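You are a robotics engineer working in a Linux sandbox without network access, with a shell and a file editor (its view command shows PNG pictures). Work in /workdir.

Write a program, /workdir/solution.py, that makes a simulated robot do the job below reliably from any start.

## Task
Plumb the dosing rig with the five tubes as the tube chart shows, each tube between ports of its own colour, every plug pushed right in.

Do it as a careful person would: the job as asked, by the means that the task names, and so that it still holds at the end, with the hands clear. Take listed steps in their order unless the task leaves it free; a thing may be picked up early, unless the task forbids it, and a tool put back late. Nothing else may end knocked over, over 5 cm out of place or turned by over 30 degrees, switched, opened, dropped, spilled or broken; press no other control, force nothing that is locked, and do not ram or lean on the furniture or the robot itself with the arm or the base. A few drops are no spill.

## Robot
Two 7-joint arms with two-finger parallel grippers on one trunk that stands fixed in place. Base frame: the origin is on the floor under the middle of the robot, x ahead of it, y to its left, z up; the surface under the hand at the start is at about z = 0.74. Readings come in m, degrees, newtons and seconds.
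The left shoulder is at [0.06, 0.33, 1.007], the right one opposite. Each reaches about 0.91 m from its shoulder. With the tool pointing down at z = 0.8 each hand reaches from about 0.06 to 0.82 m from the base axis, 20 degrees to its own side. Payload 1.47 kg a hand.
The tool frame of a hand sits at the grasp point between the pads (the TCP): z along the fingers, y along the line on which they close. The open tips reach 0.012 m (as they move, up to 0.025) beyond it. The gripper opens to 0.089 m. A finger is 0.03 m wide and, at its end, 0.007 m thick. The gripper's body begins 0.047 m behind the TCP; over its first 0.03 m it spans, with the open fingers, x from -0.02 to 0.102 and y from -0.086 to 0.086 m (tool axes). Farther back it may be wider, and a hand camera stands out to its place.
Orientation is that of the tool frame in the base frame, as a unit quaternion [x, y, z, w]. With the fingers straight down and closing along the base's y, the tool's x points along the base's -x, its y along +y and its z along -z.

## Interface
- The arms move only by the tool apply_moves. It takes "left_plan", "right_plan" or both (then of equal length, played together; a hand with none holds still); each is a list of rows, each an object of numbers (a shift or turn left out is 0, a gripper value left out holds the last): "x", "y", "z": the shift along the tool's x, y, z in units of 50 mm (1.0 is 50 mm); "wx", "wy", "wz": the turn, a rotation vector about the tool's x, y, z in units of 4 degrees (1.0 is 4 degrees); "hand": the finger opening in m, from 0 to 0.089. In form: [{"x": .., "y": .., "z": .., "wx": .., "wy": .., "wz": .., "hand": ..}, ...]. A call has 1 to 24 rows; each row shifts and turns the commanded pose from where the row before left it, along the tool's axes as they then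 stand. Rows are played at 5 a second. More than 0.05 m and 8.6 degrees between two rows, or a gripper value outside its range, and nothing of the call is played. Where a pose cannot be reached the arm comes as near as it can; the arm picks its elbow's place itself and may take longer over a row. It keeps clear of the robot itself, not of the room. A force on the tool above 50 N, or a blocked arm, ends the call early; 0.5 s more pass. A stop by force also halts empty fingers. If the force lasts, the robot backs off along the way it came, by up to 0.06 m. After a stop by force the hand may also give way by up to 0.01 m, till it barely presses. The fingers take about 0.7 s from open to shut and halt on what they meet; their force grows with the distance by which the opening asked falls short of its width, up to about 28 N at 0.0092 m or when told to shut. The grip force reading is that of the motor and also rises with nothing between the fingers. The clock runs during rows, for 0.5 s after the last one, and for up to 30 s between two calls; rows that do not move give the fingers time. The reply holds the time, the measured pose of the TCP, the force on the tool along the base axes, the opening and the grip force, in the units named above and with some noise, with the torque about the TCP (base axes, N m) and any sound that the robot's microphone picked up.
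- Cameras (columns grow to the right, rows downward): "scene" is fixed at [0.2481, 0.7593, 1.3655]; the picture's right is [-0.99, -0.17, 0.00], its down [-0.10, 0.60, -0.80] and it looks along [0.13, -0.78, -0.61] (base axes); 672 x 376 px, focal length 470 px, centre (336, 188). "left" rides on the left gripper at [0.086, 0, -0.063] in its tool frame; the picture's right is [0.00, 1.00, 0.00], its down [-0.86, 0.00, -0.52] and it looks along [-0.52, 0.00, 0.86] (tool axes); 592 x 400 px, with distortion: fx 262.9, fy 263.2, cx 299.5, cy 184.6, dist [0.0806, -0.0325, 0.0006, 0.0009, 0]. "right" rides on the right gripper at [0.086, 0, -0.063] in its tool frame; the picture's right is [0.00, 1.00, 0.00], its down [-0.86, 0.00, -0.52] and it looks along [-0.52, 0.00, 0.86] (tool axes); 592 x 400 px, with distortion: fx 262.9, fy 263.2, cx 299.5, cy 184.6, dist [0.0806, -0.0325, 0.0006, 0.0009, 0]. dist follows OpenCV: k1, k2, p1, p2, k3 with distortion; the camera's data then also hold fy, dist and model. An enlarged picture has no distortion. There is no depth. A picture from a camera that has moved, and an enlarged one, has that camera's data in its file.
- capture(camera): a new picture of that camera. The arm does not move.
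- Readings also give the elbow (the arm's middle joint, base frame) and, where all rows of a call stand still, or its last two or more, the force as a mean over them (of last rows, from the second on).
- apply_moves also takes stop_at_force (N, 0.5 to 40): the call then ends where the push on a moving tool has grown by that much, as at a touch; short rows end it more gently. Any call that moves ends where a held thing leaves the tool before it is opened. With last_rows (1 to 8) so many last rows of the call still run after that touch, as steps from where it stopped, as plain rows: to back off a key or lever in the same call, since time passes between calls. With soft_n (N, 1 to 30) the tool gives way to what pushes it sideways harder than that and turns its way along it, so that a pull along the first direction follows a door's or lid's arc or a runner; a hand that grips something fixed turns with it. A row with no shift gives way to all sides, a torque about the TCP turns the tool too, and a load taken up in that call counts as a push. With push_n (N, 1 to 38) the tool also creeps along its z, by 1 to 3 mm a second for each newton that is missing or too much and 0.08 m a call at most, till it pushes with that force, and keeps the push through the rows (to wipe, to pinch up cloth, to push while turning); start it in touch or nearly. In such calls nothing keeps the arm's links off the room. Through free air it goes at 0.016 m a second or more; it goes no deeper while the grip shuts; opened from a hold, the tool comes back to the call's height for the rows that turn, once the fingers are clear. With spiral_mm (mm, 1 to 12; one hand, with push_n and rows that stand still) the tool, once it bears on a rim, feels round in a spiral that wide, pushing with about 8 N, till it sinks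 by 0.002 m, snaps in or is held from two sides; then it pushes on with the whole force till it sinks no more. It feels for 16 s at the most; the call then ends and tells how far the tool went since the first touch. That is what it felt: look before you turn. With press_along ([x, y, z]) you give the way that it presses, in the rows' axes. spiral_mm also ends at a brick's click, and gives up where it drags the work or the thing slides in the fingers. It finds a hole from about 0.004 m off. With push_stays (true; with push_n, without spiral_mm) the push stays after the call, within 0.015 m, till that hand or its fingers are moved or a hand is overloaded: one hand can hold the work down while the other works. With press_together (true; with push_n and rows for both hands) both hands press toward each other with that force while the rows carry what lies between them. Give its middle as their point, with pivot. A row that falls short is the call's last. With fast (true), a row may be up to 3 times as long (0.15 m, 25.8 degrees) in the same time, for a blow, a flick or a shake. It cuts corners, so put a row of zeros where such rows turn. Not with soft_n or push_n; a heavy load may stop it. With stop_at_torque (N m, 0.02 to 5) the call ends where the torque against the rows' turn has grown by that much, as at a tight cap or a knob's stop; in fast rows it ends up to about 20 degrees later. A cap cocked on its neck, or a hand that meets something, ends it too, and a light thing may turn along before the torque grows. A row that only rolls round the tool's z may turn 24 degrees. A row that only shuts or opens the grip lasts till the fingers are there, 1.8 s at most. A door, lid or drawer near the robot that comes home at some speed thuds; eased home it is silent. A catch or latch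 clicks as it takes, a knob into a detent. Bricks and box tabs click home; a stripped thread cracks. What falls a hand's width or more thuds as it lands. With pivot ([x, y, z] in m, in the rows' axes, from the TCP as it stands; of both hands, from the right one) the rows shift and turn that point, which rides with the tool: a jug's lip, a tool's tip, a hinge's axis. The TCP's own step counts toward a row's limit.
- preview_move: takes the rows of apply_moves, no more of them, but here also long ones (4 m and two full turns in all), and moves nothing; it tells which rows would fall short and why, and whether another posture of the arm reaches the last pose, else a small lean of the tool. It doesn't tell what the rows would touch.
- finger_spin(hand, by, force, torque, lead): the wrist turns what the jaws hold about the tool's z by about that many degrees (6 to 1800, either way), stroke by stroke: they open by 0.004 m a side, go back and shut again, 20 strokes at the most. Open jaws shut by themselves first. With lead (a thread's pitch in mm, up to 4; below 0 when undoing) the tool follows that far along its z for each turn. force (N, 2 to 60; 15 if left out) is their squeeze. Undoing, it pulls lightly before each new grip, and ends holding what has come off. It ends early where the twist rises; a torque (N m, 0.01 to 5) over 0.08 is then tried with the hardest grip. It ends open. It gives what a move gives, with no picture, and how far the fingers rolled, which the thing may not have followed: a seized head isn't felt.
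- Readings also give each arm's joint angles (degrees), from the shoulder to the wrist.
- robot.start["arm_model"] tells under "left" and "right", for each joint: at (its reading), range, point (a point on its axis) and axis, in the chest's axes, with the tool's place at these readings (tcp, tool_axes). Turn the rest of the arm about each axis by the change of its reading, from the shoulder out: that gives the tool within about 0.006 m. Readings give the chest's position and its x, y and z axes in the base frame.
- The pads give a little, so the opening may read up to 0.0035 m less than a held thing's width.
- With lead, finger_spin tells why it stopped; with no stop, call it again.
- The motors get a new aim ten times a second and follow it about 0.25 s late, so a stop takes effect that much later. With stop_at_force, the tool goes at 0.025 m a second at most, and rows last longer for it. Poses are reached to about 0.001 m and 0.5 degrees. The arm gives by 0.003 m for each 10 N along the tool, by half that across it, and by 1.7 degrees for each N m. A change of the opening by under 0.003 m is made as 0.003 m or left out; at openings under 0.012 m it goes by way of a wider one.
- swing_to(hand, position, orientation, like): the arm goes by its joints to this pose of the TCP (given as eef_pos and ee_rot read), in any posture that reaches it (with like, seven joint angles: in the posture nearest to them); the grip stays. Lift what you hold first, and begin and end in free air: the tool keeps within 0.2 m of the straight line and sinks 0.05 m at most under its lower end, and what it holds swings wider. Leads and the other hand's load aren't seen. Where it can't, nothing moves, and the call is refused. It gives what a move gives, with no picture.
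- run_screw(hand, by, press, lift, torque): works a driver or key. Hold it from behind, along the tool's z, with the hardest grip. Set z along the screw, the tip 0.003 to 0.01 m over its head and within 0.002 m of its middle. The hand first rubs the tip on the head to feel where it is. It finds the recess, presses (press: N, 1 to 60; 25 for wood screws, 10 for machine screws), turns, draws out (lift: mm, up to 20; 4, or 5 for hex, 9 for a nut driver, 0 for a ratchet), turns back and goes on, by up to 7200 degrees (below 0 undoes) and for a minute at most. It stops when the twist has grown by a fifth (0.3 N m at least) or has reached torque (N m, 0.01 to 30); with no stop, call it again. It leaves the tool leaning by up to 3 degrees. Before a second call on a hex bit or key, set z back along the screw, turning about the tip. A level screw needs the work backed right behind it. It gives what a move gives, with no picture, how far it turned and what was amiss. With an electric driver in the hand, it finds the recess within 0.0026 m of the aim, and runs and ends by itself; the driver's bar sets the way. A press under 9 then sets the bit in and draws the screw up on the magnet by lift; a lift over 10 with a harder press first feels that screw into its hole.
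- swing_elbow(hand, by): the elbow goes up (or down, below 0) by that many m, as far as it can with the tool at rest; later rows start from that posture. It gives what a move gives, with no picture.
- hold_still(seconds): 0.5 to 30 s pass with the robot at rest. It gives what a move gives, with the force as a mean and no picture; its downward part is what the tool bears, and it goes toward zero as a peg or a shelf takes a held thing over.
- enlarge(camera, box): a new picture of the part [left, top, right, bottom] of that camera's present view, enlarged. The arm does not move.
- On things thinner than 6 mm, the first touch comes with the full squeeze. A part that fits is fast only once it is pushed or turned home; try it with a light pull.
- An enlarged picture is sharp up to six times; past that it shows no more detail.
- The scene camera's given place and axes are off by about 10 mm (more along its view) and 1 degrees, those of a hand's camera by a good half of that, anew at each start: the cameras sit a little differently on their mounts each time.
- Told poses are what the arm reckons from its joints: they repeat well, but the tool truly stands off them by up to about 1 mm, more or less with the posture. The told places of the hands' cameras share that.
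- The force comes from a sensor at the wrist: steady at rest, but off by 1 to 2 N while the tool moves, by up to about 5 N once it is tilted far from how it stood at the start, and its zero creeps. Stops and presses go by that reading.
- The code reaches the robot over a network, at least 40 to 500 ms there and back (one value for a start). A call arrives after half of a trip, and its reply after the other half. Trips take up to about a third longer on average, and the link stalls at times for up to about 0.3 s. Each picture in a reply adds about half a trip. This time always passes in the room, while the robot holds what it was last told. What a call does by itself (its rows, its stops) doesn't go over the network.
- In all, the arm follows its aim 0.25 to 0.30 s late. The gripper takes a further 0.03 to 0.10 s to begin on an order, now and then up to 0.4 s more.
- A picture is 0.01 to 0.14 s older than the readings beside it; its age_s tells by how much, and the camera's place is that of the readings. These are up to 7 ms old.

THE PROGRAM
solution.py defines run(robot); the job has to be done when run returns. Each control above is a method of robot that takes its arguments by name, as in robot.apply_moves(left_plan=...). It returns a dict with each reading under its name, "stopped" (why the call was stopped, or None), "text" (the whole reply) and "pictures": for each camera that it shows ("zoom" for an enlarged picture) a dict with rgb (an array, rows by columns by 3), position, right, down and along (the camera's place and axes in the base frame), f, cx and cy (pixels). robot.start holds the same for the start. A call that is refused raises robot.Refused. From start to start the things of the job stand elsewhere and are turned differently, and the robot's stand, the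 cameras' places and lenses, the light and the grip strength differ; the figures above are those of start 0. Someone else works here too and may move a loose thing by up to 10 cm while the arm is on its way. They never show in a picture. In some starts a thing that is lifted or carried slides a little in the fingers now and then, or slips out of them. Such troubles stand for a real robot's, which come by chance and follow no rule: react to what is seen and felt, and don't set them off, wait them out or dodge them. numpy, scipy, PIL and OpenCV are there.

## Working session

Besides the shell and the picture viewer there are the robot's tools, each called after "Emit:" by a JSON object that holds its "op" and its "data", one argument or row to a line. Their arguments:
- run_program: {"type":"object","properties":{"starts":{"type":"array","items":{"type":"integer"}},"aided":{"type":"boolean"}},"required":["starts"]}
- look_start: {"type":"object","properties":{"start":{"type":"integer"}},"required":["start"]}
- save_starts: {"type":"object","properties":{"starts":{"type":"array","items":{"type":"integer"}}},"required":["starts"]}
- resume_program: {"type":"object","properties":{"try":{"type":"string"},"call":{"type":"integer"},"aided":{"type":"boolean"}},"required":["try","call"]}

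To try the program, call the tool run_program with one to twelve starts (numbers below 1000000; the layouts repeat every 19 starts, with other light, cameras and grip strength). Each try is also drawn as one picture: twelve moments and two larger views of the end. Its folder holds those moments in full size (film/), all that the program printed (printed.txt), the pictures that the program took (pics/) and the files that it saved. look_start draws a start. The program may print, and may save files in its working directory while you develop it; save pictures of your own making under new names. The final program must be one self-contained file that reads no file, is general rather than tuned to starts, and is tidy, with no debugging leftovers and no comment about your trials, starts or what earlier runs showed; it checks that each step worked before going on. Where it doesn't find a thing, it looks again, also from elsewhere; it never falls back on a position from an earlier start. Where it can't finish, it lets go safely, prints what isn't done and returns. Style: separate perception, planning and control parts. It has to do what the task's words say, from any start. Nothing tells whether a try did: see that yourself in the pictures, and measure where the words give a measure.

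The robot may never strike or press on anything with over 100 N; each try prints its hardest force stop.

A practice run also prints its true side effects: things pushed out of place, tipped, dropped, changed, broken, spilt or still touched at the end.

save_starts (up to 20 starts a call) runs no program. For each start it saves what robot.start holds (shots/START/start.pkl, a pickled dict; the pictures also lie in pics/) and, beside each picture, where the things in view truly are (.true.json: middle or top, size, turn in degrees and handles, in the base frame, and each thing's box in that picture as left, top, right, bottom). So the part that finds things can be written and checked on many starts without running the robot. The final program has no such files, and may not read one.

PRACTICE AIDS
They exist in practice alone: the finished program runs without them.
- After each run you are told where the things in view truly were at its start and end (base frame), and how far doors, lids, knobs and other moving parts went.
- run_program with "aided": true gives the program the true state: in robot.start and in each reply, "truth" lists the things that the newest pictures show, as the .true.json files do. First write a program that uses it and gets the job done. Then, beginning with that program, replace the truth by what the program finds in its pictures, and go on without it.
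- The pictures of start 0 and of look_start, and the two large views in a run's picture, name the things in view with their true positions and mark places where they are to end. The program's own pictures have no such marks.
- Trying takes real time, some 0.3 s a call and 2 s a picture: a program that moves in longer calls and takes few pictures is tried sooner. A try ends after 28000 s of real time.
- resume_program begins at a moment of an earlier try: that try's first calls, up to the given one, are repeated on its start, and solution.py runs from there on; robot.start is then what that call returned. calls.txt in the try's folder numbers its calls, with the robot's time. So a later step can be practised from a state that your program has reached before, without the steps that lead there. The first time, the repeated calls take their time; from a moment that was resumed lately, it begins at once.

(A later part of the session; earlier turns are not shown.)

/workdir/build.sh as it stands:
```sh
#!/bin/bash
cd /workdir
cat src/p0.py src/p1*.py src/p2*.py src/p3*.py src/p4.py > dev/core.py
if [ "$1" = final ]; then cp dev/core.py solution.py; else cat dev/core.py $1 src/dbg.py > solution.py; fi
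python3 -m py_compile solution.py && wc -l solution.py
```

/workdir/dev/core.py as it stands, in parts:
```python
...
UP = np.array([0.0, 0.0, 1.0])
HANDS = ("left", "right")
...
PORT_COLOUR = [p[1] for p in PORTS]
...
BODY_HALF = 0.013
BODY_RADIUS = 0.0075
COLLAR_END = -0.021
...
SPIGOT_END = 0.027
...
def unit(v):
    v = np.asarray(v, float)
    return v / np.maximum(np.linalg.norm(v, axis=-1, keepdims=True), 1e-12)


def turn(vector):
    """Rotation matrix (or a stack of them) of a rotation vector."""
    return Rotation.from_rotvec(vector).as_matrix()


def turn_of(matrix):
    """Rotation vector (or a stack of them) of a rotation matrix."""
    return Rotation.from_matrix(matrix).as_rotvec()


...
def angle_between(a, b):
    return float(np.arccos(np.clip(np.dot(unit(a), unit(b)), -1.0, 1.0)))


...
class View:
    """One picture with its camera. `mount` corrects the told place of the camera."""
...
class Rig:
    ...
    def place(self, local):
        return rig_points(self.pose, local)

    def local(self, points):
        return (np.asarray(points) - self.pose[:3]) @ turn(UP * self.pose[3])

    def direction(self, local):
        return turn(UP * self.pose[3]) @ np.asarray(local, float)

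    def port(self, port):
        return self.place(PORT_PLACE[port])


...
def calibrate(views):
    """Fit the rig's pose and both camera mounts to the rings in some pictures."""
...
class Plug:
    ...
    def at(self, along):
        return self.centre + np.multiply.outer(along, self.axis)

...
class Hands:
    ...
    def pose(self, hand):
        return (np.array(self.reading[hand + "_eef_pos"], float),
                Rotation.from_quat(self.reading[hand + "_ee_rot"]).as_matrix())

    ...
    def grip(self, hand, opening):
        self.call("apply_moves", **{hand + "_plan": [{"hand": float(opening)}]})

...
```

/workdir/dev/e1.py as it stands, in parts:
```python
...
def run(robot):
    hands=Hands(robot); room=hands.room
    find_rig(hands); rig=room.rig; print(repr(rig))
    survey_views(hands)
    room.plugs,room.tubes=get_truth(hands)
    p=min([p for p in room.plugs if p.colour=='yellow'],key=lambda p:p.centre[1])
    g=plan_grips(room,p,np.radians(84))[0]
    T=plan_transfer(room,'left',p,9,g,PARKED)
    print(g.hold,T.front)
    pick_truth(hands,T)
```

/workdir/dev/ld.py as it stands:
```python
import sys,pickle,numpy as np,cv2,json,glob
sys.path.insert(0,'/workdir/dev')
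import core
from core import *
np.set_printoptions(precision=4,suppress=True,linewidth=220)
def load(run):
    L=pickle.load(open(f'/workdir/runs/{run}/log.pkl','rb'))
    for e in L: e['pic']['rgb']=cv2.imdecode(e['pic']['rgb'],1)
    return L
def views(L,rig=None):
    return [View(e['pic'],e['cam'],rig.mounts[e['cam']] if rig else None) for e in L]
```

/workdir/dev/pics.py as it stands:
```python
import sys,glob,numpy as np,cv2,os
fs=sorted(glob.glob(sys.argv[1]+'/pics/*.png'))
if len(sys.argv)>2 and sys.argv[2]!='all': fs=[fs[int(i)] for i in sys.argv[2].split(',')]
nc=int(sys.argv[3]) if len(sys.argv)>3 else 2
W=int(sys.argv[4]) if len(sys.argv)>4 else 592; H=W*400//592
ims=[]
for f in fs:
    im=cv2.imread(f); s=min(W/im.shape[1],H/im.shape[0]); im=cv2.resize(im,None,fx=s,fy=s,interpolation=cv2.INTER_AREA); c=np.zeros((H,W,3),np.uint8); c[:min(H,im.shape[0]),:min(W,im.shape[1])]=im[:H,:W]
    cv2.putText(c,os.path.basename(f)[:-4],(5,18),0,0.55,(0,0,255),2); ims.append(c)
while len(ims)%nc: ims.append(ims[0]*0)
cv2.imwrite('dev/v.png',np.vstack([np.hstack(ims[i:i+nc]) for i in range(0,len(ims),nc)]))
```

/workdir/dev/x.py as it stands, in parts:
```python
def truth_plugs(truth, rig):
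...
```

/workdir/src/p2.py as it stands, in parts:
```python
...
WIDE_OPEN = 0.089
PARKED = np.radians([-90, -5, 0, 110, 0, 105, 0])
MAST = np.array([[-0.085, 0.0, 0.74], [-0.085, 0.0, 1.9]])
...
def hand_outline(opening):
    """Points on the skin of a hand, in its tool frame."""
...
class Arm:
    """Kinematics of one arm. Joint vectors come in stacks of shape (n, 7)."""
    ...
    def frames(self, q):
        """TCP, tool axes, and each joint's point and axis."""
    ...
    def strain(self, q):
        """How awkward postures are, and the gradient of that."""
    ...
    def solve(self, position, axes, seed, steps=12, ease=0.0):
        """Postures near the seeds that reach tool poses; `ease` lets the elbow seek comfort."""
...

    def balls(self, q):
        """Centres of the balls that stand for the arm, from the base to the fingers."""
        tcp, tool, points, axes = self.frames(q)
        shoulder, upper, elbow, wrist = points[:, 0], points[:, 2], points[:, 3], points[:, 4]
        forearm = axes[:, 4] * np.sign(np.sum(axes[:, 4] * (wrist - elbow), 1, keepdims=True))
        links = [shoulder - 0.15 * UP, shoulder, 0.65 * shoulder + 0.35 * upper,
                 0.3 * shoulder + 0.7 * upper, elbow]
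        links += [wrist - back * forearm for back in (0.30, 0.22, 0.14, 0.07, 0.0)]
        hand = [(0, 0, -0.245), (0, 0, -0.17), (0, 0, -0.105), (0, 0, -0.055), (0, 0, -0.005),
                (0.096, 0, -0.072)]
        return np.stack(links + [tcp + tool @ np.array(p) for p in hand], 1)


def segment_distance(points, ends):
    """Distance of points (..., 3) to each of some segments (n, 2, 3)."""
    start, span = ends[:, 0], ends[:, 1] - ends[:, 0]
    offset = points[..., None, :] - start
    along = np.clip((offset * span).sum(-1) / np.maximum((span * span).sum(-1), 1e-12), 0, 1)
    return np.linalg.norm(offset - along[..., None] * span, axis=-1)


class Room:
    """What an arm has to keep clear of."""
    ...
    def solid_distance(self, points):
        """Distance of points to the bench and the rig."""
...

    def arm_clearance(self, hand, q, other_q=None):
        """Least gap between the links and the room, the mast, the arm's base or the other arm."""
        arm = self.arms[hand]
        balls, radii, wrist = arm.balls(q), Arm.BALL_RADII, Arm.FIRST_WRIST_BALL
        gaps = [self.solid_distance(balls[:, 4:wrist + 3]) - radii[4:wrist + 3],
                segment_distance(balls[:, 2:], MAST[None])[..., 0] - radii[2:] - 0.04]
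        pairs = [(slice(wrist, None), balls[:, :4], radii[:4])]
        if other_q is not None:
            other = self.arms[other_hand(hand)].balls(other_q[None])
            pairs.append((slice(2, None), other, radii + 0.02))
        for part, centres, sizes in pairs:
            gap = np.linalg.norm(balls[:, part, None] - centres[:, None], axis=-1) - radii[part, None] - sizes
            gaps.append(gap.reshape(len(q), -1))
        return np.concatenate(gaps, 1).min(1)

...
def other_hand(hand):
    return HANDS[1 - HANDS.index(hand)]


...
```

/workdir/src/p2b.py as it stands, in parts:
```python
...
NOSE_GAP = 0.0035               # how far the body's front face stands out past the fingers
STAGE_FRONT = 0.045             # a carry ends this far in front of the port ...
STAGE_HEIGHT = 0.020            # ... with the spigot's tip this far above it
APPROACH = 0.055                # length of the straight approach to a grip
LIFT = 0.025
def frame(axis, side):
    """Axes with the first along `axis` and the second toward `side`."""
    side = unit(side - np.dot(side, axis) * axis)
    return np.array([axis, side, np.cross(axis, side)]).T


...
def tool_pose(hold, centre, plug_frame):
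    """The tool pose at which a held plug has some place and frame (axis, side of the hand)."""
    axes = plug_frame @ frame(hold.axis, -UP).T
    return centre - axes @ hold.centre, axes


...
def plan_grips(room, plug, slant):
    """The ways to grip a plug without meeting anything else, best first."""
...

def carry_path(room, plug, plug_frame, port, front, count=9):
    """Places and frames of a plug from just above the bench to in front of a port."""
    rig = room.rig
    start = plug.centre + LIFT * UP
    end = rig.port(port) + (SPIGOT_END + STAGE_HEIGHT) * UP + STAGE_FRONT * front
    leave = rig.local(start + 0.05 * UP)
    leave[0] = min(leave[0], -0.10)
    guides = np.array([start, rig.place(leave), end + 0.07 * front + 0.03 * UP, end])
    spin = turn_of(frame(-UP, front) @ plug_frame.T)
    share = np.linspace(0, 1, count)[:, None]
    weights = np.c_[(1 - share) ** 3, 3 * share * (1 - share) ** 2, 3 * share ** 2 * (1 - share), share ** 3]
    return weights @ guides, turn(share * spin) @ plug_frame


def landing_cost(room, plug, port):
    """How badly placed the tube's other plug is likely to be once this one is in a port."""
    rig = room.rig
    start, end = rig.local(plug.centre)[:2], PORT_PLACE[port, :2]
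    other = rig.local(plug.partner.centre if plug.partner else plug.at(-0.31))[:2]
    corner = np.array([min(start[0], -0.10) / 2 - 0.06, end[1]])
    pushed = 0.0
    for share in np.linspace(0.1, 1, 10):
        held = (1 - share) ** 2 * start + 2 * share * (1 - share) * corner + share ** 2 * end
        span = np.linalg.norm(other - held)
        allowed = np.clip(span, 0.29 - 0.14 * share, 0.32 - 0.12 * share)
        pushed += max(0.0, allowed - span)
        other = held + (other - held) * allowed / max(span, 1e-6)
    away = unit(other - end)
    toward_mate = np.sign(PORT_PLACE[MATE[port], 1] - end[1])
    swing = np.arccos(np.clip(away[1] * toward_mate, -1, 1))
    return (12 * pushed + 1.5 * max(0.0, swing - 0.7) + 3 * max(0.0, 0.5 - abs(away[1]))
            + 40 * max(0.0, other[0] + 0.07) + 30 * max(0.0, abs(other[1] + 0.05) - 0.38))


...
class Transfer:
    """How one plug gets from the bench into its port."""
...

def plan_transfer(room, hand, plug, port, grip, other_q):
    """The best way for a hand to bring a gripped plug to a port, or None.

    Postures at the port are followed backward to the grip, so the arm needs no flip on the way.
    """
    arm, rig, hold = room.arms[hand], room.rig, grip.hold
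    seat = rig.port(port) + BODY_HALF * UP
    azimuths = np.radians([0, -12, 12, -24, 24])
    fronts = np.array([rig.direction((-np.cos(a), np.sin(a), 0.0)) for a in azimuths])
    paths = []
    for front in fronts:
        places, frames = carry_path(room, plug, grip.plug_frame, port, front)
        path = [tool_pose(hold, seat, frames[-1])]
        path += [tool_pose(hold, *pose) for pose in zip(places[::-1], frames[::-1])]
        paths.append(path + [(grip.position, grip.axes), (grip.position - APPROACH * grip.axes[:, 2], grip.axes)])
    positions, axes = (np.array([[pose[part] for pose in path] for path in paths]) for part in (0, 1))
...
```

```bash
cd /workdir; cut -c1-330 runs/011_start9/trace.txt; cd dev; cat > t11.py <<'E'
from ld import *
st=pickle.load(open("/workdir/shots/9/start.pkl",'rb'))
room=Room({h:Arm(st,h) for h in HANDS})
def chain(h,q):
    tcp,tool,pts,ax=room.arms[h].frames(np.radians([q])); return np.vstack([pts[0],tcp])
o=chain('right',[-90,-5,0,110,0,105,0]); o[0,2]=0.74; print(o)
for q in ([47.1, 84.5, 68.8, 59.7, -154.5, 101.6, 106.9],[62.9, 90.3, 58.8, 24.1, -146.7, 83.1, 102.0],[71.7, 45.6, 7.3, 91.0, -99.2, 79.6, 135.7],[45.8, 19.2, 54.1, 146.7, -85.7, 102.0, 160.1],[53.8, -15.6, 36.6, 176.4, -86.3, 75.2, 163.4],[18.5, -11.1, -10.8, 173.5, -171.2, 67.0, 175.3]):
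    b=chain('left',q); print(q); print(b[3:].round(3).tolist())
    s=np.linspace(0,1,30)[:,None]
    D=np.zeros((7,7))
    for i in range(7):
        P=b[i]*(1-s)+b[i+1]*s
        D[i]=segment_distance(P,np.stack([o[:-1],o[1:]],1)).min(0)
    print(D[3:,:2].round(3).tolist(), 'mine',room.arm_clearance('left',np.radians([q]),np.radians([-90,-5,0,110,0,105,0])))
E
python3 t11.py; ls ../runs/011_start9/pics
```

```text
REFUSED swing_to it found no way there; nothing moved
1 swing_to left t 3.6 w0+1.7 [0.3097, 0.3886, 1.0643] q [44, -20, -15, 132, -42, 116, -3] F [1.5, -1.2, 1.7] o 0.0888 {} []
REFUSED swing_to it found no way there; nothing moved
2 swing_to left t 5.9 w2+1.0 [0.2763, 0.4325, 1.1018] q [34, -14, -5, 140, -53, 129, 68] F [1.9, -1.8, 1.4] o 0.0888 {} []
REFUSED swing_to it found no way there; nothing moved
3 apply_moves left t 9.5 w3+1.7 [0.2605, 0.4354, 1.1514] q [27, -8, 2, 147, -64, 143, 139] F [2.0, -2.0, 0.5] o 0.0888 {} []
4 capture {'camera': 'left'} view 0
5 swing_to right t 12.9 w6+1.7 [0.0602, -0.65, 1.0378] q [-83, -5, -7, 110, 0, 105, -140] F [0.2, 0.3, 0.0] o 0.0888 {} []
6 swing_to left t 15.2 w8+1.3 [0.5799, -0.0011, 0.9] q [19, 28, 30, 126, -132, 74, 149] F [1.1, -0.1, -1.5] o 0.0888 {} []
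7 swing_to left t 16.0 w9+0.3 [0.58, -0.0006, 0.9001] q [19, 28, 30, 126, -132, 74, 149] F [1.2, -0.3, -1.3] o 0.0888 {} []
8 swing_to left t 17.0 w10+0.5 [0.499, -0.0011, 0.9005] q [20, 22, 37, 137, -124, 80, 152] F [0.8, 0.1, -1.5] o 0.0888 {} []
9 apply_moves left t 22.3 w10+2.7 [0.5016, -0.3576, 0.8996] q [63, 90, 59, 24, -147, 83, 102] F [0.9, -0.3, -2.0] o 0.0888 {} ['left hand out of reach, approached as far as the arm can: row 19 (row 19: the arm is stretched; short by 0.021 m and 0.0 degrees)']
10 swing_to left t 25.8 w13+2.0 [0.5805, -0.0007, 0.9006] q [18, 28, 30, 126, -132, 73, 149] F [1.2, -0.3, -1.6] o 0.0888 {} []
11 swing_to left t 27.7 w15+0.9 [0.4609, 0.0001, 0.9001] q [25, 19, 38, 141, -119, 82, 154] F [1.0, -0.3, -1.6] o 0.0888 {} []
12 apply_moves left t 33.4 w16+3.2 [0.4609, -0.3342, 0.8991] q [47, 84, 69, 60, -154, 102, 107] F [1.1, 0.0, -1.3] o 0.0888 {} ['left hand out of reach, approached as far as the arm can: row 18 (row 18: the arm would meet the other arm; short by 0.01 m and 0.0 degrees)']
REFUSED swing_to it found no way there; nothing moved
13 swing_to left t 35.7 w20+1.0 [0.4905, -0.2813, 0.9494] q [34, 55, 47, 92, -142, 87, 129] F [0.7, 0.0, -2.3] o 0.0888 {} []
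14 swing_to left t 37.1 w21+0.8 [0.5799, 0.0002, 0.9] q [18, 28, 30, 126, -132, 74, 149] F [1.1, -0.3, -1.3] o 0.0888 {} []
15 swing_to left t 39.2 w21+0.9 [0.4703, -0.0502, 0.9003] q [-3, 23, 55, 144, -154, 71, 153] F [0.3, 0.1, -2.5] o 0.0888 {} []
16 apply_moves left t 44.3 w22+2.7 [0.4709, -0.4468, 0.9007] q [60, 91, 65, 25, -158, 57, 100] F [0.5, -0.2, -2.7] o 0.0888 {} []
17 swing_to left t 47.2 w25+1.6 [0.5803, 0.0004, 0.9002] q [18, 28, 30, 126, -132, 73, 149] F [1.0, -0.2, -1.5] o 0.0888 {} []
18 swing_to left t 49.0 w27+1.1 [0.4859, -0.0147, 0.8728] q [-32, 36, 69, 144, -171, 58, 150] F [0.0, 0.1, -2.6] o 0.0888 {} []
19 apply_moves left t 54.2 w28+2.6 [0.4669, -0.4499, 0.8998] q [42, 80, 54, 51, -162, 40, 113] F [-0.4, 0.3, -3.3] o 0.0888 {} []
20 swing_to left t 56.4 w30+1.4 [0.5806, 0.0003, 0.9001] q [18, 28, 30, 126, -132, 73, 149] F [1.1, -0.1, -1.5] o 0.0888 {} []
21 swing_to left t 58.3 w32+1.0 [0.5804, -0.2504, 0.9002] q [60, 57, 3, 71, -105, 66, 129] F [0.9, -0.3, -1.6] o 0.0888 {} []
22 apply_moves left t 60.9 w33+1.2 [0.4194, -0.2498, 0.9001] q [72, 46, 7, 91, -99, 80, 136] F [-0.3, -0.6, -1.3] o 0.0888 {} ['stops so far: 1', 'stopped in row 10 (left hand): the arm was blocked (arm near the other arm); the commanded pose is now the measured one']
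23 swing_to left t 62.7 w34+1.1 [0.5804, -0.0008, 0.9004] q [18, 28, 30, 126, -132, 73, 149] F [0.9, -0.5, -1.1] o 0.0888 {} ['stops so far: 1']
24 swing_to left t 63.5 w35+0.3 [0.5806, -0.0004, 0.9001] q [18, 28, 30, 126, -132, 73, 149] F [1.1, -0.3, -1.5] o 0.0888 {} ['stops so far: 1']
25 apply_moves left t 67.5 w35+1.7 [0.2505, -0.0003, 0.8985] q [46, 19, 54, 147, -86, 102, 160] F [1.3, -0.2, -1.5] o 0.0888 {} ['stops so far: 1']
26 swing_to left t 69.3 w37+1.1 [0.5803, -0.0003, 0.8996] q [19, 28, 29, 126, -132, 73, 149] F [0.9, -0.3, -1.4] o 0.0888 {} ['stops so far: 1']
27 swing_to left t 70.5 w38+0.6 [0.5497, 0.0494, 0.9] q [1, 24, 45, 138, -136, 78, 151] F [1.1, -0.1, -1.4] o 0.0888 {} ['stops so far: 1']
28 apply_moves left t 74.5 w39+2.0 [0.3012, 0.1513, 0.8988] q [54, -16, 37, 176, -86, 75, 163] F [1.1, -0.3, -1.2] o 0.0888 {} ['stops so far: 1']
29 swing_to left t 76.4 w41+1.2 [0.5806, -0.0004, 0.8995] q [19, 28, 30, 126, -132, 74, 149] F [1.1, -0.5, -1.4] o 0.0888 {} ['stops so far: 1']
30 swing_to left t 77.4 w42+0.5 [0.5008, -0.0004, 0.8999] q [21, 22, 36, 137, -124, 80, 152] F [1.1, -0.2, -1.4] o 0.0888 {} ['stops so far: 1']
31 apply_moves left t 81.2 w43+1.7 [0.468, 0.3003, 0.8994] q [18, -11, -11, 174, -171, 67, 175] F [1.0, -0.2, -1.8] o 0.0888 {} ['stops so far: 1']
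[[ 0.0601 -0.33    0.74  ]
 [ 0.0601 -0.33    1.007 ]
 [ 0.0601 -0.3044  1.2989]
 [ 0.0601 -0.3567  1.3034]
 [ 0.0603 -0.7076  1.2897]
 [ 0.0603 -0.7076  1.2897]
 [ 0.0603 -0.7249  1.1677]
 [ 0.0603 -0.65    1.038 ]]
[47.1, 84.5, 68.8, 59.7, -154.5, 101.6, 106.9]
[[0.224, 0.082, 1.016], [0.217, -0.262, 0.947], [0.217, -0.262, 0.947], [0.312, -0.335, 0.915], [0.461, -0.334, 0.899]]
[[0.171, 0.181], [0.171, 0.181], [0.171, 0.181], [0.252, 0.268]] mine [0.0196]
[62.9, 90.3, 58.8, 24.1, -146.7, 83.1, 102.0]
[[0.153, 0.049, 0.978], [0.258, -0.284, 0.941], [0.258, -0.284, 0.941], [0.353, -0.358, 0.915], [0.502, -0.357, 0.9]]
[[0.202, 0.212], [0.203, 0.213], [0.203, 0.213], [0.294, 0.308]] mine [0.0201]
[71.7, 45.6, 7.3, 91.0, -99.2, 79.6, 135.7]
[[0.131, 0.095, 1.175], [0.18, -0.194, 0.981], [0.18, -0.194, 0.981], [0.27, -0.248, 0.916], [0.419, -0.25, 0.9]]
[[0.181, 0.183], [0.181, 0.183], [0.181, 0.183], [0.225, 0.243]] mine [0.0184]
[45.8, 19.2, 54.1, 146.7, -85.7, 102.0, 160.1]
[[0.117, 0.21, 1.274], [0.012, 0.025, 0.995], [0.012, 0.025, 0.995], [0.101, -0.001, 0.914], [0.25, -0.001, 0.899]]
[[0.358, 0.358], [0.358, 0.358], [0.332, 0.344], [0.332, 0.345]] mine [-0.01]
[53.8, -15.6, 36.6, 176.4, -86.3, 75.2, 163.4]
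[[0.012, 0.342, 1.301], [0.063, 0.173, 0.997], [0.063, 0.173, 0.997], [0.152, 0.151, 0.915], [0.301, 0.151, 0.899]]
[[0.503, 0.502], [0.503, 0.502], [0.49, 0.496], [0.49, 0.498]] mine [0.0176]
[18.5, -11.1, -10.8, 173.5, -171.2, 67.0, 175.3]
[[0.057, 0.341, 1.304], [0.231, 0.306, 1.001], [0.231, 0.306, 1.001], [0.319, 0.3, 0.915], [0.468, 0.3, 0.9]]
[[0.658, 0.642], [0.659, 0.657], [0.659, 0.657], [0.681, 0.687]] mine [0.0205]
000_left.json
000_left.png
000_right.json
000_right.png
000_scene.json
000_scene.png
008_left.json
008_left.png
```

View /workdir/runs/011_start9/film.png

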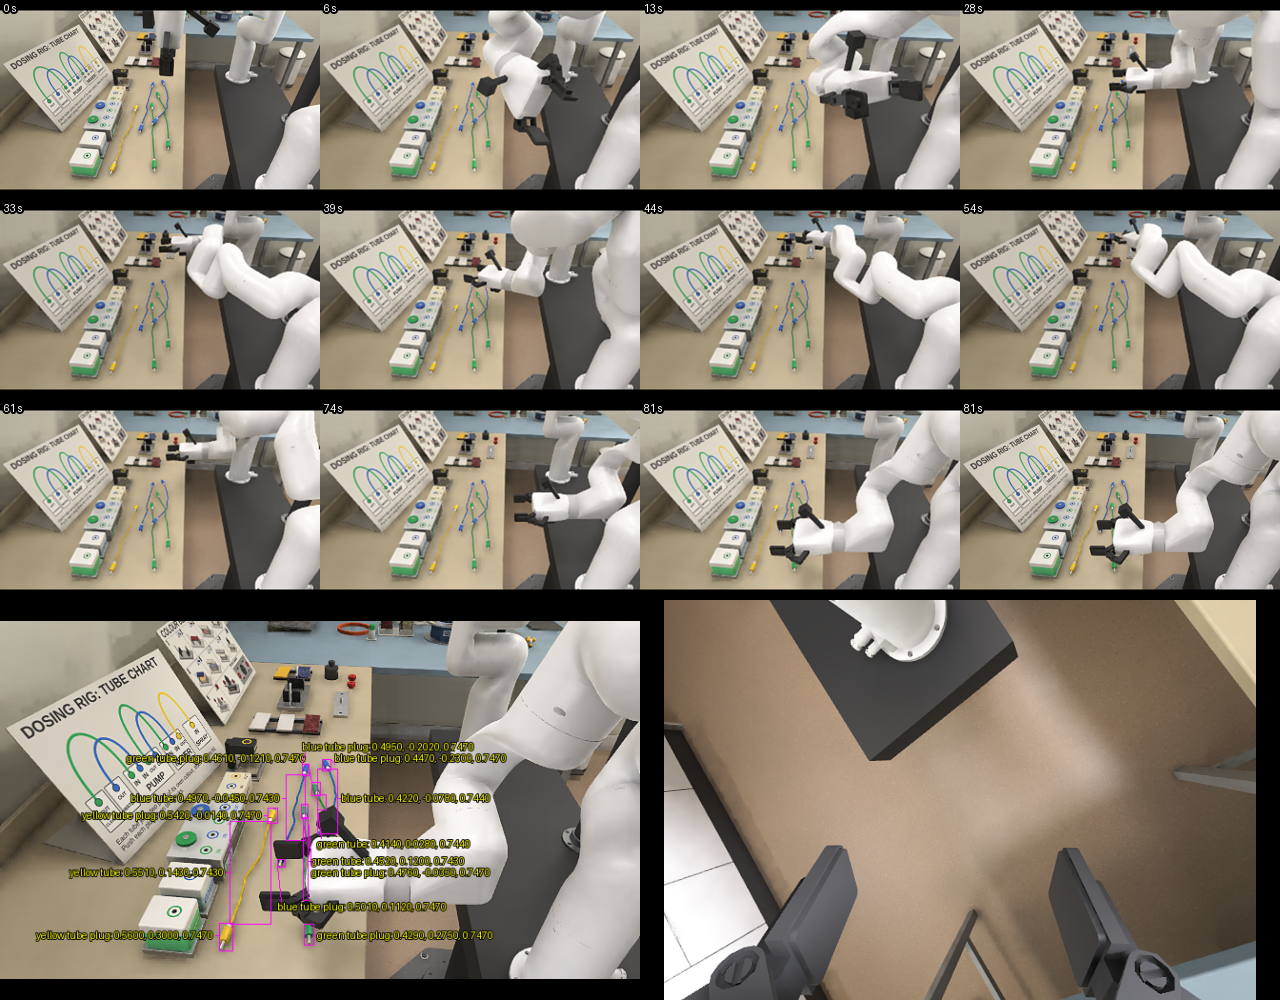

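```bash
cd /workdir; python3 - <<'E'
s=open('src/p2.py').read()
old=s[s.index("        pairs = [(slice(wrist"):s.index("        return np.concatenate(gaps, 1).min(1)")]
new='''        own = np.linalg.norm(balls[:, wrist:, None] - balls[:, None, :4], axis=-1) - radii[wrist:, None] - radii[:4]
        bones = arm.bones(q)
        middles = np.concatenate([bones[:, 2:], (bones[:, 2:-1] + bones[:, 3:]) / 2], 1)
        other = self.arms[other_hand(hand)].bones(other_q[None])[0]
        gaps += [own.reshape(len(q), -1),
                 segment_distance(middles, np.stack([other[:-1], other[1:]], 1)).min(2) - ARMS_APART]
'''
s=s.replace(old,new).replace("def arm_clearance(self, hand, q, other_q=None):","def arm_clearance(self, hand, q, other_q):")
s=s.replace('''    def balls(self, q):''','''    def bones(self, q):
        """The arm as a line: foot, shoulder, elbow, wrist, flange and TCP."""
        tcp, _, points, _ = self.frames(q)
        return np.stack([points[:, 0] - 0.27 * UP, *(points[:, k] for k in (0, 3, 4, 6)), tcp], 1)

    def balls(self, q):''')
s=s.replace("PARKED =","ARMS_APART = 0.205                                      # the robot keeps its arms' lines this far apart\nPARKED =",1)
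open('src/p2.py','w').write(s)
s=open('src/p2b.py').read()
old=s[s.index("    spin = turn_of(frame(-UP, front)"):s.index("def landing_cost")]
new='''    share = np.linspace(0, 1, count)[:, None]
    weights = np.c_[(1 - share) ** 3, 3 * share * (1 - share) ** 2, 3 * share ** 2 * (1 - share), share ** 3]
    tip_down = unit(np.cross(plug.axis, -UP)) * angle_between(plug.axis, -UP)
    roll = turn_of((turn(tip_down) @ plug_frame).T @ frame(-UP, front))
    return weights @ guides, turn(share * tip_down) @ plug_frame @ turn(share * roll)


'''
s=s.replace(old,new)
s=s.replace("np.radians([0, -12, 12, -24, 24])","np.radians([0, -12, 12, -24, 24, -36, 36])")
s=s.replace("leave[0] = min(leave[0], -0.10)","leave[0] = min(leave[0], -0.115)")
open('src/p2b.py','w').write(s)
E
./build.sh dev/x.py; sed -i "s/park={.*/park={h:PARKED for h in HANDS}/" dev/t10.py; cd dev; python3 t10.py | sed 's/np.float64//g' | head -32
```

```text
1016 solution.py
008_start0 10
green [-0.1858  0.1296  0.0072] [0.1 1.  0. ] {0: (0.0), 2: (2.4), 4: (0.4), 6: (2.9)} grips [(0.3), (0.8)] 0.07s
green [-0.2283 -0.1812  0.0082] [-0.1 -1.  -0. ] {0: (4.8), 2: (1.3), 4: (2.7), 6: (0.1)} grips [(5.7), (6.3)] 0.05s
      left 6 cost 1.2 [-0.9 -0.4  0. ] [ 72.   6.  -9. 138.  10.  30. 137.] [ 75.  39.  -3. 111. -78.  83. 150.] 0.25s
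      right 6 cost 4.7 [-1. -0.  0.] [ -64.  -57.   94.  127. -124.  -69.   96.] [  -4.   48.   65.  148. -134.  108.  148.] 0.28s
blue [-0.2234 -0.0073  0.0072] [-0.  1.  0.] {1: 0.0, 3: (2.6), 5: (0.1), 7: (2.4)} grips [(4.7), (5.6)] 0.05s
blue [-0.2109 -0.3213  0.0072] [ 0. -1.  0.] {1: (5.0), 3: (2.8), 5: (3.0), 7: (0.6)} grips [(0.3), (0.8)] 0.04s
green [-0.1426  0.1654  0.0072] [0. 1. 0.] {0: 0.0, 2: (2.7), 4: (0.5), 6: (3.7)} grips [(0.3), (0.8)] 0.05s
green [-0.1471 -0.1486  0.0072] [ 0. -1.  0.] {0: (4.8), 2: (0.8), 4: (2.7), 6: 0.0} grips [(0.3), (0.8)] 0.05s
      left 6 cost 1.2 [-0.9 -0.4  0. ] [ 66.   7. -13. 138.  16.  28. 130.] [ 75.  39.  -3. 111. -78.  83. 150.] 0.27s
blue [-0.1313  0.0253  0.0072] [0.1 1.  0. ] {1: 0.0, 3: (2.8), 5: 0.0, 7: (2.9)} grips [(4.8), (5.3)] 0.05s
blue [-0.1458 -0.2886  0.0072] [ 0.1 -1.   0. ] {1: (5.5), 3: (1.8), 5: (3.6), 7: (0.0)} grips [(0.3), (0.8)] 0.04s
      right 7 cost 4.5 [-0.8 -0.6  0. ] [  5.  20.  39. 126. 153. -48. 149.] [-71.  65.  67. 159. 154.  51. 122.] 0.26s
yellow [-0.0942  0.2331  0.0072] [0.1 1.  0. ] {8: (4.1), 9: (10.5)} grips [(0.3), (0.8)] 0.04s
      left 8 cost 1.2 [-1. -0.  0.] [  70.   32.  -74.  128. -150.  -45.   65.] [  37.   41.   37.  122. -115.   92.  149.] 0.25s
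      right 8 cost 1.5 [-0.8  0.6  0. ] [ 70.  52. -13.  66.  18.  54. 146.] [ 90.  35. -27. 124. -67.  73. 153.] 0.26s
yellow [-0.0768 -0.081   0.0072] [ 0.1 -1.   0. ] {8: (3.3), 9: (0.2)} grips [(1.3), (1.5)] 0.06s
      right 9 cost 2.6 [-0.9  0.4  0. ] [  6.  26.  46. 117. -29.  52. -30.] [ -23.   61.   79.  157. -126.  135.  148.] 0.27s
008_start9 10
green [-0.2392  0.0875  0.0078] [-0.1  1.   0. ] {0: 0.0, 2: (2.7), 4: (0.0), 6: (3.3)} grips [(0.3), (0.8)] 0.04s
      left 0 cost 2.5 [-1.   0.2  0. ] [ -0.  28.  40. 115. 152. -51. 150.] [-85.  48.  67. 149. 151.  53. 146.] 0.29s
      right 0 cost 1.4 [-0.9 -0.4  0. ] [ 57.  31.  -2. 101.   7.  44. 137.] [  53.   54.    6.   81. -136.   51.  146.] 0.29s
green [-0.1677 -0.2164  0.0078] [ 0.3 -0.9  0. ] {0: (4.4), 2: (2.3), 4: (2.4), 6: (0.4)} grips [(1.0), (5.0)] 0.06s
      left 6 cost 0.9 [-0.9 -0.4  0. ] [ 65.  28. -20. 109.  22.  37. 142.] [ 54.  48.   3.  95. -94.  78. 142.] 0.33s
      right 6 cost 1.9 [-0.8 -0.6  0. ] [ 16.  41.  31.  92. 146. -61. 130.] [-40.  50.  58. 131. 160.  47. 147.] 0.33s
blue [-0.176  -0.0244  0.0128] [0.4 0.9 0. ] {1: 0.0, 3: (2.7), 5: 0.0, 7: (2.6)} grips [(3.4), (3.9), (6.0), (6.5)] 0.09s
      left 1 cost 1.8 [-1.   0.2  0. ] [ 17.  44.  35.  87. 146. -62. 129.] [-80.  70.  70. 148. 161.  55. 120.] 0.34s
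      right 1 cost 0.6 [-1.  0.  0.] [ 67.  24. -24. 114.  18.  39. 146.] [  61.   57.    1.   77. -106.   66.  136.] 0.34s
blue [-0.1815 -0.3254  0.0078] [ 0.3 -1.   0. ] {1: (5.4), 3: (2.6), 5: (3.6), 7: (0.7)} grips [(0.3), (0.8)] 0.05s
      left 7 cost 0.7 [-1.  -0.2  0. ] [ 72.  42. -24.  87.  26.  46. 147.] [  50.   45.    7.  101. -106.   73.  145.] 0.33s
      right 7 cost 1.9 [-0.8 -0.6  0. ] [ -0.  30.  34. 110. 147. -52. 124.] [-49.  52.  61. 133. 154.  44. 147.] 0.27s
green [-0.2004  0.1796  0.0078] [-0.1  1.   0. ] {0: 0.0, 2: (2.6), 4: (0.8), 6: (4.2)} grips [(0.3), (0.8)] 0.05s
```

Emit:
{"op": "run_program", "data": {
  "starts": [0],
  "aided": true
}}

```text
start 0: the program crashed; ended at 50 s after 26 calls; force stops 0; side effects: none; picture: runs/012_start0/film.png
truly, at the start (base frame, m): green tube middle [0.272, 0.068, 0.744]; green tube plug middle [0.291, 0.224, 0.747], turned -7.0 degrees; green tube plug middle [0.25, -0.087, 0.748], turned -175.0 degrees; blue tube middle [0.26, -0.07, 0.743]; blue tube plug middle [0.254, 0.087, 0.747], turned 173.0 degrees; blue tube plug middle [0.268, -0.227, 0.747], turned 22.0 degrees; green tube middle [0.332, 0.103, 0.743]; green tube plug middle [0.334, 0.26, 0.747], turned 178.0 degrees; green tube plug middle [0.331, -0.054, 0.747], turned 1.0 degrees; blue tube middle [0.339, -0.037, 0.743]; blue tube plug middle [0.346, 0.12, 0.747], turned 173.0 degrees; blue tube plug middle [0.333, -0.194, 0.747], turned 4.0 degrees; yellow tube middle [0.391, 0.171, 0.743]; yellow tube plug middle [0.382, 0.328, 0.747], turned 177.0 degrees; yellow tube plug middle [0.401, 0.014, 0.747], turned 8.0 degrees; purple carpet specimen middle [0.36, 0.525, 0.745], turned -92.0 degrees
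truly, at the end (base frame, m): green tube middle [0.272, 0.068, 0.744]; green tube plug middle [0.291, 0.224, 0.747], turned -7.0 degrees; green tube plug middle [0.25, -0.087, 0.748], turned -175.0 degrees; blue tube middle [0.26, -0.07, 0.743]; blue tube plug middle [0.254, 0.087, 0.747], turned 173.0 degrees; blue tube plug middle [0.268, -0.227, 0.747], turned 22.0 degrees; green tube middle [0.332, 0.103, 0.743]; green tube plug middle [0.334, 0.26, 0.747], turned 178.0 degrees; green tube plug middle [0.331, -0.054, 0.747], turned 1.0 degrees; blue tube middle [0.339, -0.037, 0.743]; blue tube plug middle [0.346, 0.12, 0.747], turned 173.0 degrees; blue tube plug middle [0.333, -0.194, 0.747], turned 4.0 degrees; yellow tube middle [0.391, 0.171, 0.743]; yellow tube plug middle [0.382, 0.328, 0.747], turned 177.0 degrees; yellow tube plug middle [0.401, 0.014, 0.747], turned 8.0 degrees; purple carpet specimen middle [0.36, 0.525, 0.745], turned -92.0 degrees
Rig(pose=array([0.4775, 0.0953, 0.7403, 0.0042]), mounts={'left': array([-0.0042,  0.0012, -0.0016,  0.0059,  0.    ,  0.0004]), 'right': array([-0.0092, -0.006 ,  0.0101, -0.0018, -0.0039, -0.0156])})
calls 26 wall 36 cpu 4
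Traceback (most recent call last):
  File "solution.py", line 1013, in run
    try: _run(SPY)
         ~~~~^^^^^
  File "solution.py", line 981, in run
    print(g.hold,T.front)
                 ^^^^^^^
AttributeError: 'NoneType' object has no attribute 'front'
```

```bash
cd /workdir; python3 - <<'E'
s=open('src/p2b.py').read()
s=s.replace('''STAGE_FRONT = 0.045             # a carry ends this far in front of the port ...
STAGE_HEIGHT = 0.020            # ... with the spigot's tip this far above it
''','''HOVER = 0.028                   # a carry ends with the spigot's tip this far above the port
''')
old=s[s.index("def carry_path"):s.index("def landing_cost")]
new='''# Shapes of a carry: (bulge to the front, lag of the tipping, lag of the rolling, cost).
CARRY_STYLES = ((0.13, 1.0, 1.0, 0.0), (0.13, 1.8, 1.8, 0.1), (0.06, 1.0, 1.0, 0.3),
                (0.06, 2.0, 1.0, 0.3), (0.06, 2.0, 2.0, 0.4))
LEVEL_SEEDS = np.radians([(j1, 25, j3, 125, side * j5, j6, side * j7)
                          for j1, j3 in ((60, 0), (-10, 0), (30, 50), (30, -50)) for side in (1, -1)
                          for j5, j6, j7 in ((-110, 65, 150), (-110, 65, -150), (40, -50, 30), (40, -50, -30))])


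def carry_path(rig, plug, plug_frame, port, front, style, count=11):
    """Places and frames of a plug from just above the bench to upright over a port."""
    bulge, tip_lag, roll_lag, _ = style
    start = plug.centre + LIFT * UP
    end = rig.port(port) + (SPIGOT_END + HOVER) * UP
    leave = rig.local(start + 0.05 * UP)
    leave[0] = min(leave[0], -0.115)
    guides = np.array([start, rig.place(leave), end + bulge * front + 0.02 * UP, end])
    share = np.linspace(0, 1, count)[:, None]
    weights = np.c_[(1 - share) ** 3, 3 * share * (1 - share) ** 2, 3 * share ** 2 * (1 - share), share ** 3]
    tipping = unit(np.cross(plug.axis, -UP)) * angle_between(plug.axis, -UP)
    rolling = turn_of((turn(tipping) @ plug_frame).T @ frame(-UP, front))
    return weights @ guides, turn(share ** tip_lag * tipping) @ plug_frame @ turn(share ** roll_lag * rolling)


'''
s=s.replace(old,new)
old=s[s.index("def plan_transfer"):]
new='''def seat_postures(room, hand, hold, port):
    """(front, posture, cost) of the distinct ways in which an arm can seat a plug in a port."""
    arm, rig = room.arms[hand], room.rig
    azimuths = np.radians([0, -12, 12, -24, 24, -36, 36])
    fronts = np.array([rig.direction((-np.cos(a), np.sin(a), 0.0)) for a in azimuths])
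    positions, axes = tool_pose(hold, rig.port(port) + BODY_HALF * UP, np.array([frame(-UP, f) for f in fronts]))
    which = np.repeat(np.arange(len(fronts)), len(LEVEL_SEEDS))
    q, reached = arm.solve(positions[which], axes[which], np.tile(LEVEL_SEEDS, (len(fronts), 1)), 36, 0.3)
    skin = positions[:, None] + hand_outline(0.03)[80:] @ axes.transpose(0, 2, 1)
    gap = room.arm_clearance(hand, q, PARKED)
    cost = 1.0 * np.abs(azimuths[which]) + 0.5 * arm.strain(q)[0] + 50 * np.clip(0.025 - gap, 0, None)
    good = reached & (gap > 0.004) & (room.solid_distance(skin).min(1) > 0.002)[which]
    found = []
    for k in np.flatnonzero(good)[np.argsort(cost[good])]:
        if all(which[k] != which[j] or np.abs(q[k] - q[j]).max() > 0.6 for j in found):
            found.append(k)
    return [(fronts[which[k]], q[k], cost[k]) for k in found[:24]]


def plan_transfer(room, hand, plug, port, grip):
    """The best way for a hand to bring a gripped plug to a port, or None.

    Postures at the port are followed backward to the grip, so the arm needs no flip on the way.
    """
    arm = room.arms[hand]
    options = list(itertools.product(seat_postures(room, hand, grip.hold, port), CARRY_STYLES))
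    if not options:
        return None
    positions, axes = [], []
    for (front, _, _), style in options:
        places, frames = tool_pose(grip.hold, *carry_path(room.rig, plug, grip.plug_frame, port, front, style))
        positions.append([grip.position - APPROACH * grip.axes[:, 2], grip.position, *places])
        axes.append([grip.axes, grip.axes, *frames])
    positions, axes = np.array(positions), np.array(axes)

    q = np.array([seat[1] for seat, _ in options])
    cost = np.array([seat[2] + style[3] for seat, style in options])
    postures = np.zeros(positions.shape[:2] + (7,))
    for step in reversed(range(positions.shape[1])):
        postures[:, step], reached = arm.solve(positions[:, step], axes[:, step], q, 7, 0.15)
        jump, q = np.abs(postures[:, step] - q).max(1), postures[:, step]
        gap = room.arm_clearance(hand, q, PARKED)
        cost += (0.4 if step == 1 else 0.06) * (arm.strain(q)[0] + 100 * np.clip(0.025 - gap, 0, None))
        cost[~reached | (gap < 0.004) | (jump > 0.8)] = np.inf

    others = np.array([MAST] + [other.at([COLLAR_END, SPIGOT_END - 0.006]) for other in room.plugs if other is not plug
                                and (other is not plug.partner or other.port is not None)])
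    best = None
    for k in np.argsort(cost)[:12]:
        skin = positions[k, 2:, None] + hand_outline(0.015) @ axes[k, 2:].transpose(0, 2, 1)
        if np.isfinite(cost[k]) and room.solid_distance(skin).min() > 0.006:
            crowding = min(3.0, 250 * max(0.0, 0.008 + BODY_RADIUS - segment_distance(skin, others).min()))
            if best is None or cost[k] + crowding + grip.cost < best.cost:
                best = Transfer(hand, plug, port, grip, options[k][0][0], postures[k, 0], postures[k, 2:],
                                float(cost[k] + crowding + grip.cost))
    return best
'''
s=s.replace(old,new)
open('src/p2b.py','w').write(s)
E
sed -i 's/,g,PARKED)/,g)/' dev/e1.py; cat dev/aid.py dev/e1.py > dev/x.py; ./build.sh dev/x.py
cat > dev/t10.py <<'E'
from ld import *
import time
exec(open('/workdir/dev/aid.py').read())
for n in map(int,sys.argv[1:]):
    st=pickle.load(open(f"/workdir/shots/{n}/start.pkl",'rb'))
    V=[View(st['pictures'][h],h) for h in HANDS]; rig=calibrate(V)
    if rig is None: print(n,'no rig'); continue
    room=Room({h:Arm(st,h) for h in HANDS}); room.rig=rig
    tr=json.load(open(glob.glob(f'/workdir/shots/{n}/pics/*scene.true.json')[0]))
    tr=tr if isinstance(tr,list) else tr['things']
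    room.plugs,room.tubes=truth_plugs(tr,rig)
    print(n,rig.pose,len(room.plugs))
    for p in room.plugs:
        ports=[k for k in range(10) if PORT_COLOUR[k]==p.colour]
        lc={k:round(float(landing_cost(room,p,k)),1) for k in ports}
        out=[]
        for k in sorted(lc,key=lc.get)[:2]:
          g=plan_grips(room,p,np.radians(80 if k in (6,7,8) else 84))
          if not g: continue
          for h in HANDS:
            T=plan_transfer(room,h,p,k,g[0])
            if T: out.append('%s%d:%.1f+%.1f@%d'%(h[0],k,lc[k],T.cost-g[0].cost,np.degrees(np.arcsin(rig.local(rig.pose[:3]+T.front)[1])).round()))
        print('  ',p.colour[:4],rig.local(p.centre)[:2].round(2),'g%.1f'%(g[0].cost if g else -1),*out)
E
cd dev; time python3 t10.py 0 6 12
```

```text
1031 solution.py
0 [ 0.4787  0.1017  0.7402 -0.0001] 10
   gree [-0.19  0.12] g0.3 l0:0.0+4.6@12 l4:0.4+2.4@0 r4:0.4+1.4@12
   gree [-0.23 -0.19] g4.6 l6:0.1+1.0@-24 r6:0.1+0.8@0 l2:1.4+1.6@-36 r2:1.4+0.5@0
   blue [-0.22 -0.01] g4.7 l1:0.0+2.0@-36 l5:0.1+0.9@0 r5:0.1+1.1@24
   blue [-0.21 -0.33] g0.3 l7:0.7+1.1@-24 r7:0.7+2.1@0 l3:2.9+1.5@-36 r3:2.9+1.7@0
   gree [-0.14  0.16] g0.3 l0:0.0+4.1@12 l4:0.5+2.7@0 r4:0.5+1.1@12
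   gree [-0.15 -0.16] g0.3 l6:0.0+1.1@-24 r6:0.0+0.7@0 l2:0.9+1.7@-36 r2:0.9+0.5@0
   blue [-0.13  0.02] g4.8 l1:0.0+3.1@36 l5:0.0+0.9@0 r5:0.0+1.1@24
   blue [-0.15 -0.3 ] g0.3 l7:0.1+0.9@-24 r7:0.1+1.1@0 l3:1.9+1.4@-36 r3:1.9+0.9@0
   yell [-0.1   0.23] g0.3 l8:4.0+1.1@-12 r8:4.0+1.2@36 l9:10.3+0.8@0 r9:10.3+1.6@36
   yell [-0.08 -0.09] g1.3 r9:0.2+1.4@24 l8:3.3+1.0@-12 r8:3.3+0.8@0
6 [ 0.4784 -0.0514  0.7399  0.0061] 10
   gree [-0.24  0.27] g0.3 l0:0.2+2.6@-12 l4:2.0+1.5@0 r4:2.0+2.1@36
   gree [-0.23 -0.04] g4.0 r6:0.2+3.8@-36 l2:0.3+1.3@-36 r2:0.3+0.9@0
   blue [-0.2   0.09] g0.7 l1:0.0+1.0@0 r1:0.0+1.4@12 l5:0.4+0.6@0 r5:0.4+1.7@36
   blue [-0.2  -0.22] g0.3 r7:0.1+3.7@-36 l3:1.3+1.9@-24 r3:1.3+1.9@0
   gree [-0.14  0.3 ] g0.3 l0:0.2+2.3@-36 r0:0.2+1.3@-12 l4:4.2+1.1@0 r4:4.2+1.1@36
   gree [-0.07 -0.01] g3.4 l2:0.0+1.2@-36 r2:0.0+0.8@0 r6:0.0+2.3@-36
   blue [-0.13  0.1 ] g1.7 l1:0.0+0.9@0 r1:0.0+1.0@12 l5:0.3+0.6@0 r5:0.3+1.5@36
   blue [-0.12 -0.22] g0.3 r7:0.0+2.6@-36 l3:1.0+1.1@-36 r3:1.0+2.8@0
   yell [-0.08  0.12] g4.1 l8:4.5+0.5@12 r8:4.5+2.3@0 l9:10.9+0.8@24 r9:10.9+1.8@24
   yell [-0.05 -0.19] g2.8 r9:0.5+3.8@-12 r8:3.6+2.5@-24
12 [0.4781 0.1446 0.7399 0.0086] 10
   gree [-0.22  0.28] g0.3 l0:0.3+7.1@12 l4:2.5+3.7@-36
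   gree [-0.25 -0.03] g0.3 l6:0.1+2.2@-36 r6:0.1+0.4@0 l2:0.2+2.7@-36 r2:0.2+0.2@0
   blue [-0.2  -0.05] g0.3 l1:0.0+1.9@-36 l5:0.0+0.9@0 r5:0.0+0.7@12
   blue [-0.16 -0.36] g0.3 l7:0.9+0.9@-24 r7:0.9+1.1@0 l3:3.4+1.5@-36 r3:3.4+1.0@0
   gree [-0.13  0.18] g0.3 l0:0.0+4.1@12 l4:0.6+3.0@36
   gree [-0.14 -0.14] g3.5 l6:0.0+1.1@-36 r6:0.0+0.4@0 l2:0.7+1.8@-36 r2:0.7+0.3@0
   blue [-0.12  0.08] g4.4 l1:0.0+3.4@24 l5:0.1+2.7@36 r5:0.1+1.2@12
   blue [-0.13 -0.23] g0.3 l7:0.0+1.1@-36 r7:0.0+0.7@0 l3:1.2+1.7@-36 r3:1.2+0.6@0
   yell [-0.09  0.22] g0.8 l8:3.2+3.4@0 r8:3.2+1.4@36 l9:8.7+0.9@0
   yell [-0.08 -0.1 ] g0.8 l9:0.2+1.1@0 r9:0.2+1.2@12 l8:3.3+1.0@-24 r8:3.3+0.7@0
real	0m27.182s
user	0m26.995s
sys	0m0.248s
```

```bash
cd /workdir/dev; cat > t12.py <<'E'
from ld import *
import collections
D=collections.defaultdict(list)
for n in range(19):
    st=pickle.load(open(f"/workdir/shots/{n}/start.pkl",'rb'))
    V=[View(st['pictures'][h],h) for h in HANDS]; rig=calibrate(V)
    if rig is None: print(n,'no rig'); continue
    print(n,rig.pose.round(3),end='; ')
    for f in glob.glob(f'/workdir/shots/{n}/pics/*.true.json'):
        tr=json.load(open(f)); tr=tr if isinstance(tr,list) else tr['things']
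        for t in tr:
            if 'tube' in t['name'] and 'chart' not in t['name']: continue
            if 'centre' in t: D[t['name']].append(np.r_[rig.local(t['centre'])[:2],t.get('size',[0,0,0])[:2],t.get('foot_top_z',[0,0])[1]-0.74,t.get('yaw',0)])
print()
for k,v in D.items(): v=np.array(v); print(k,len(v),v.min(0).round(3),v.max(0).round(3))
E
python3 t12.py; python3 pics.py ../runs/012_start0 11,12,13,14 2 700 2>&1; cd ..; python3 dev/pics.py runs/012_start0 11,12,13,14 2 700
```

```text
0 [ 0.479  0.102  0.74  -0.   ]; 1 no rig
2 [ 0.478  0.096  0.74  -0.007]; 3 no rig
4 [0.48  0.096 0.74  0.002]; 5 no rig
6 [ 0.478 -0.051  0.74   0.006]; 7 no rig
8 [0.527 0.047 0.74  0.007]; 9 [0.63  0.099 0.74  0.006]; 10 no rig
11 [ 0.62   0.094  0.74  -0.007]; 12 [0.478 0.145 0.74  0.009]; 13 [0.583 0.094 0.74  0.008]; 14 [ 0.522 -0.006  0.74   0.004]; 15 [ 0.526  0.046  0.74  -0.002]; 16 [ 0.527 -0.003  0.74   0.002]; 17 [ 0.484 -0.005  0.74  -0.004]; 18 [ 0.518 -0.009  0.74   0.002]; 
purple carpet specimen 18 [ -0.12    0.423   0.13    0.05    0.01  -92.   ] [ -0.11    0.432   0.13    0.05    0.01  -92.   ]
tube chart 18 [  0.212  -0.172   0.42    0.193   0.265 -97.   ] [  0.242   0.07    0.42    0.193   0.265 -73.   ]
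```

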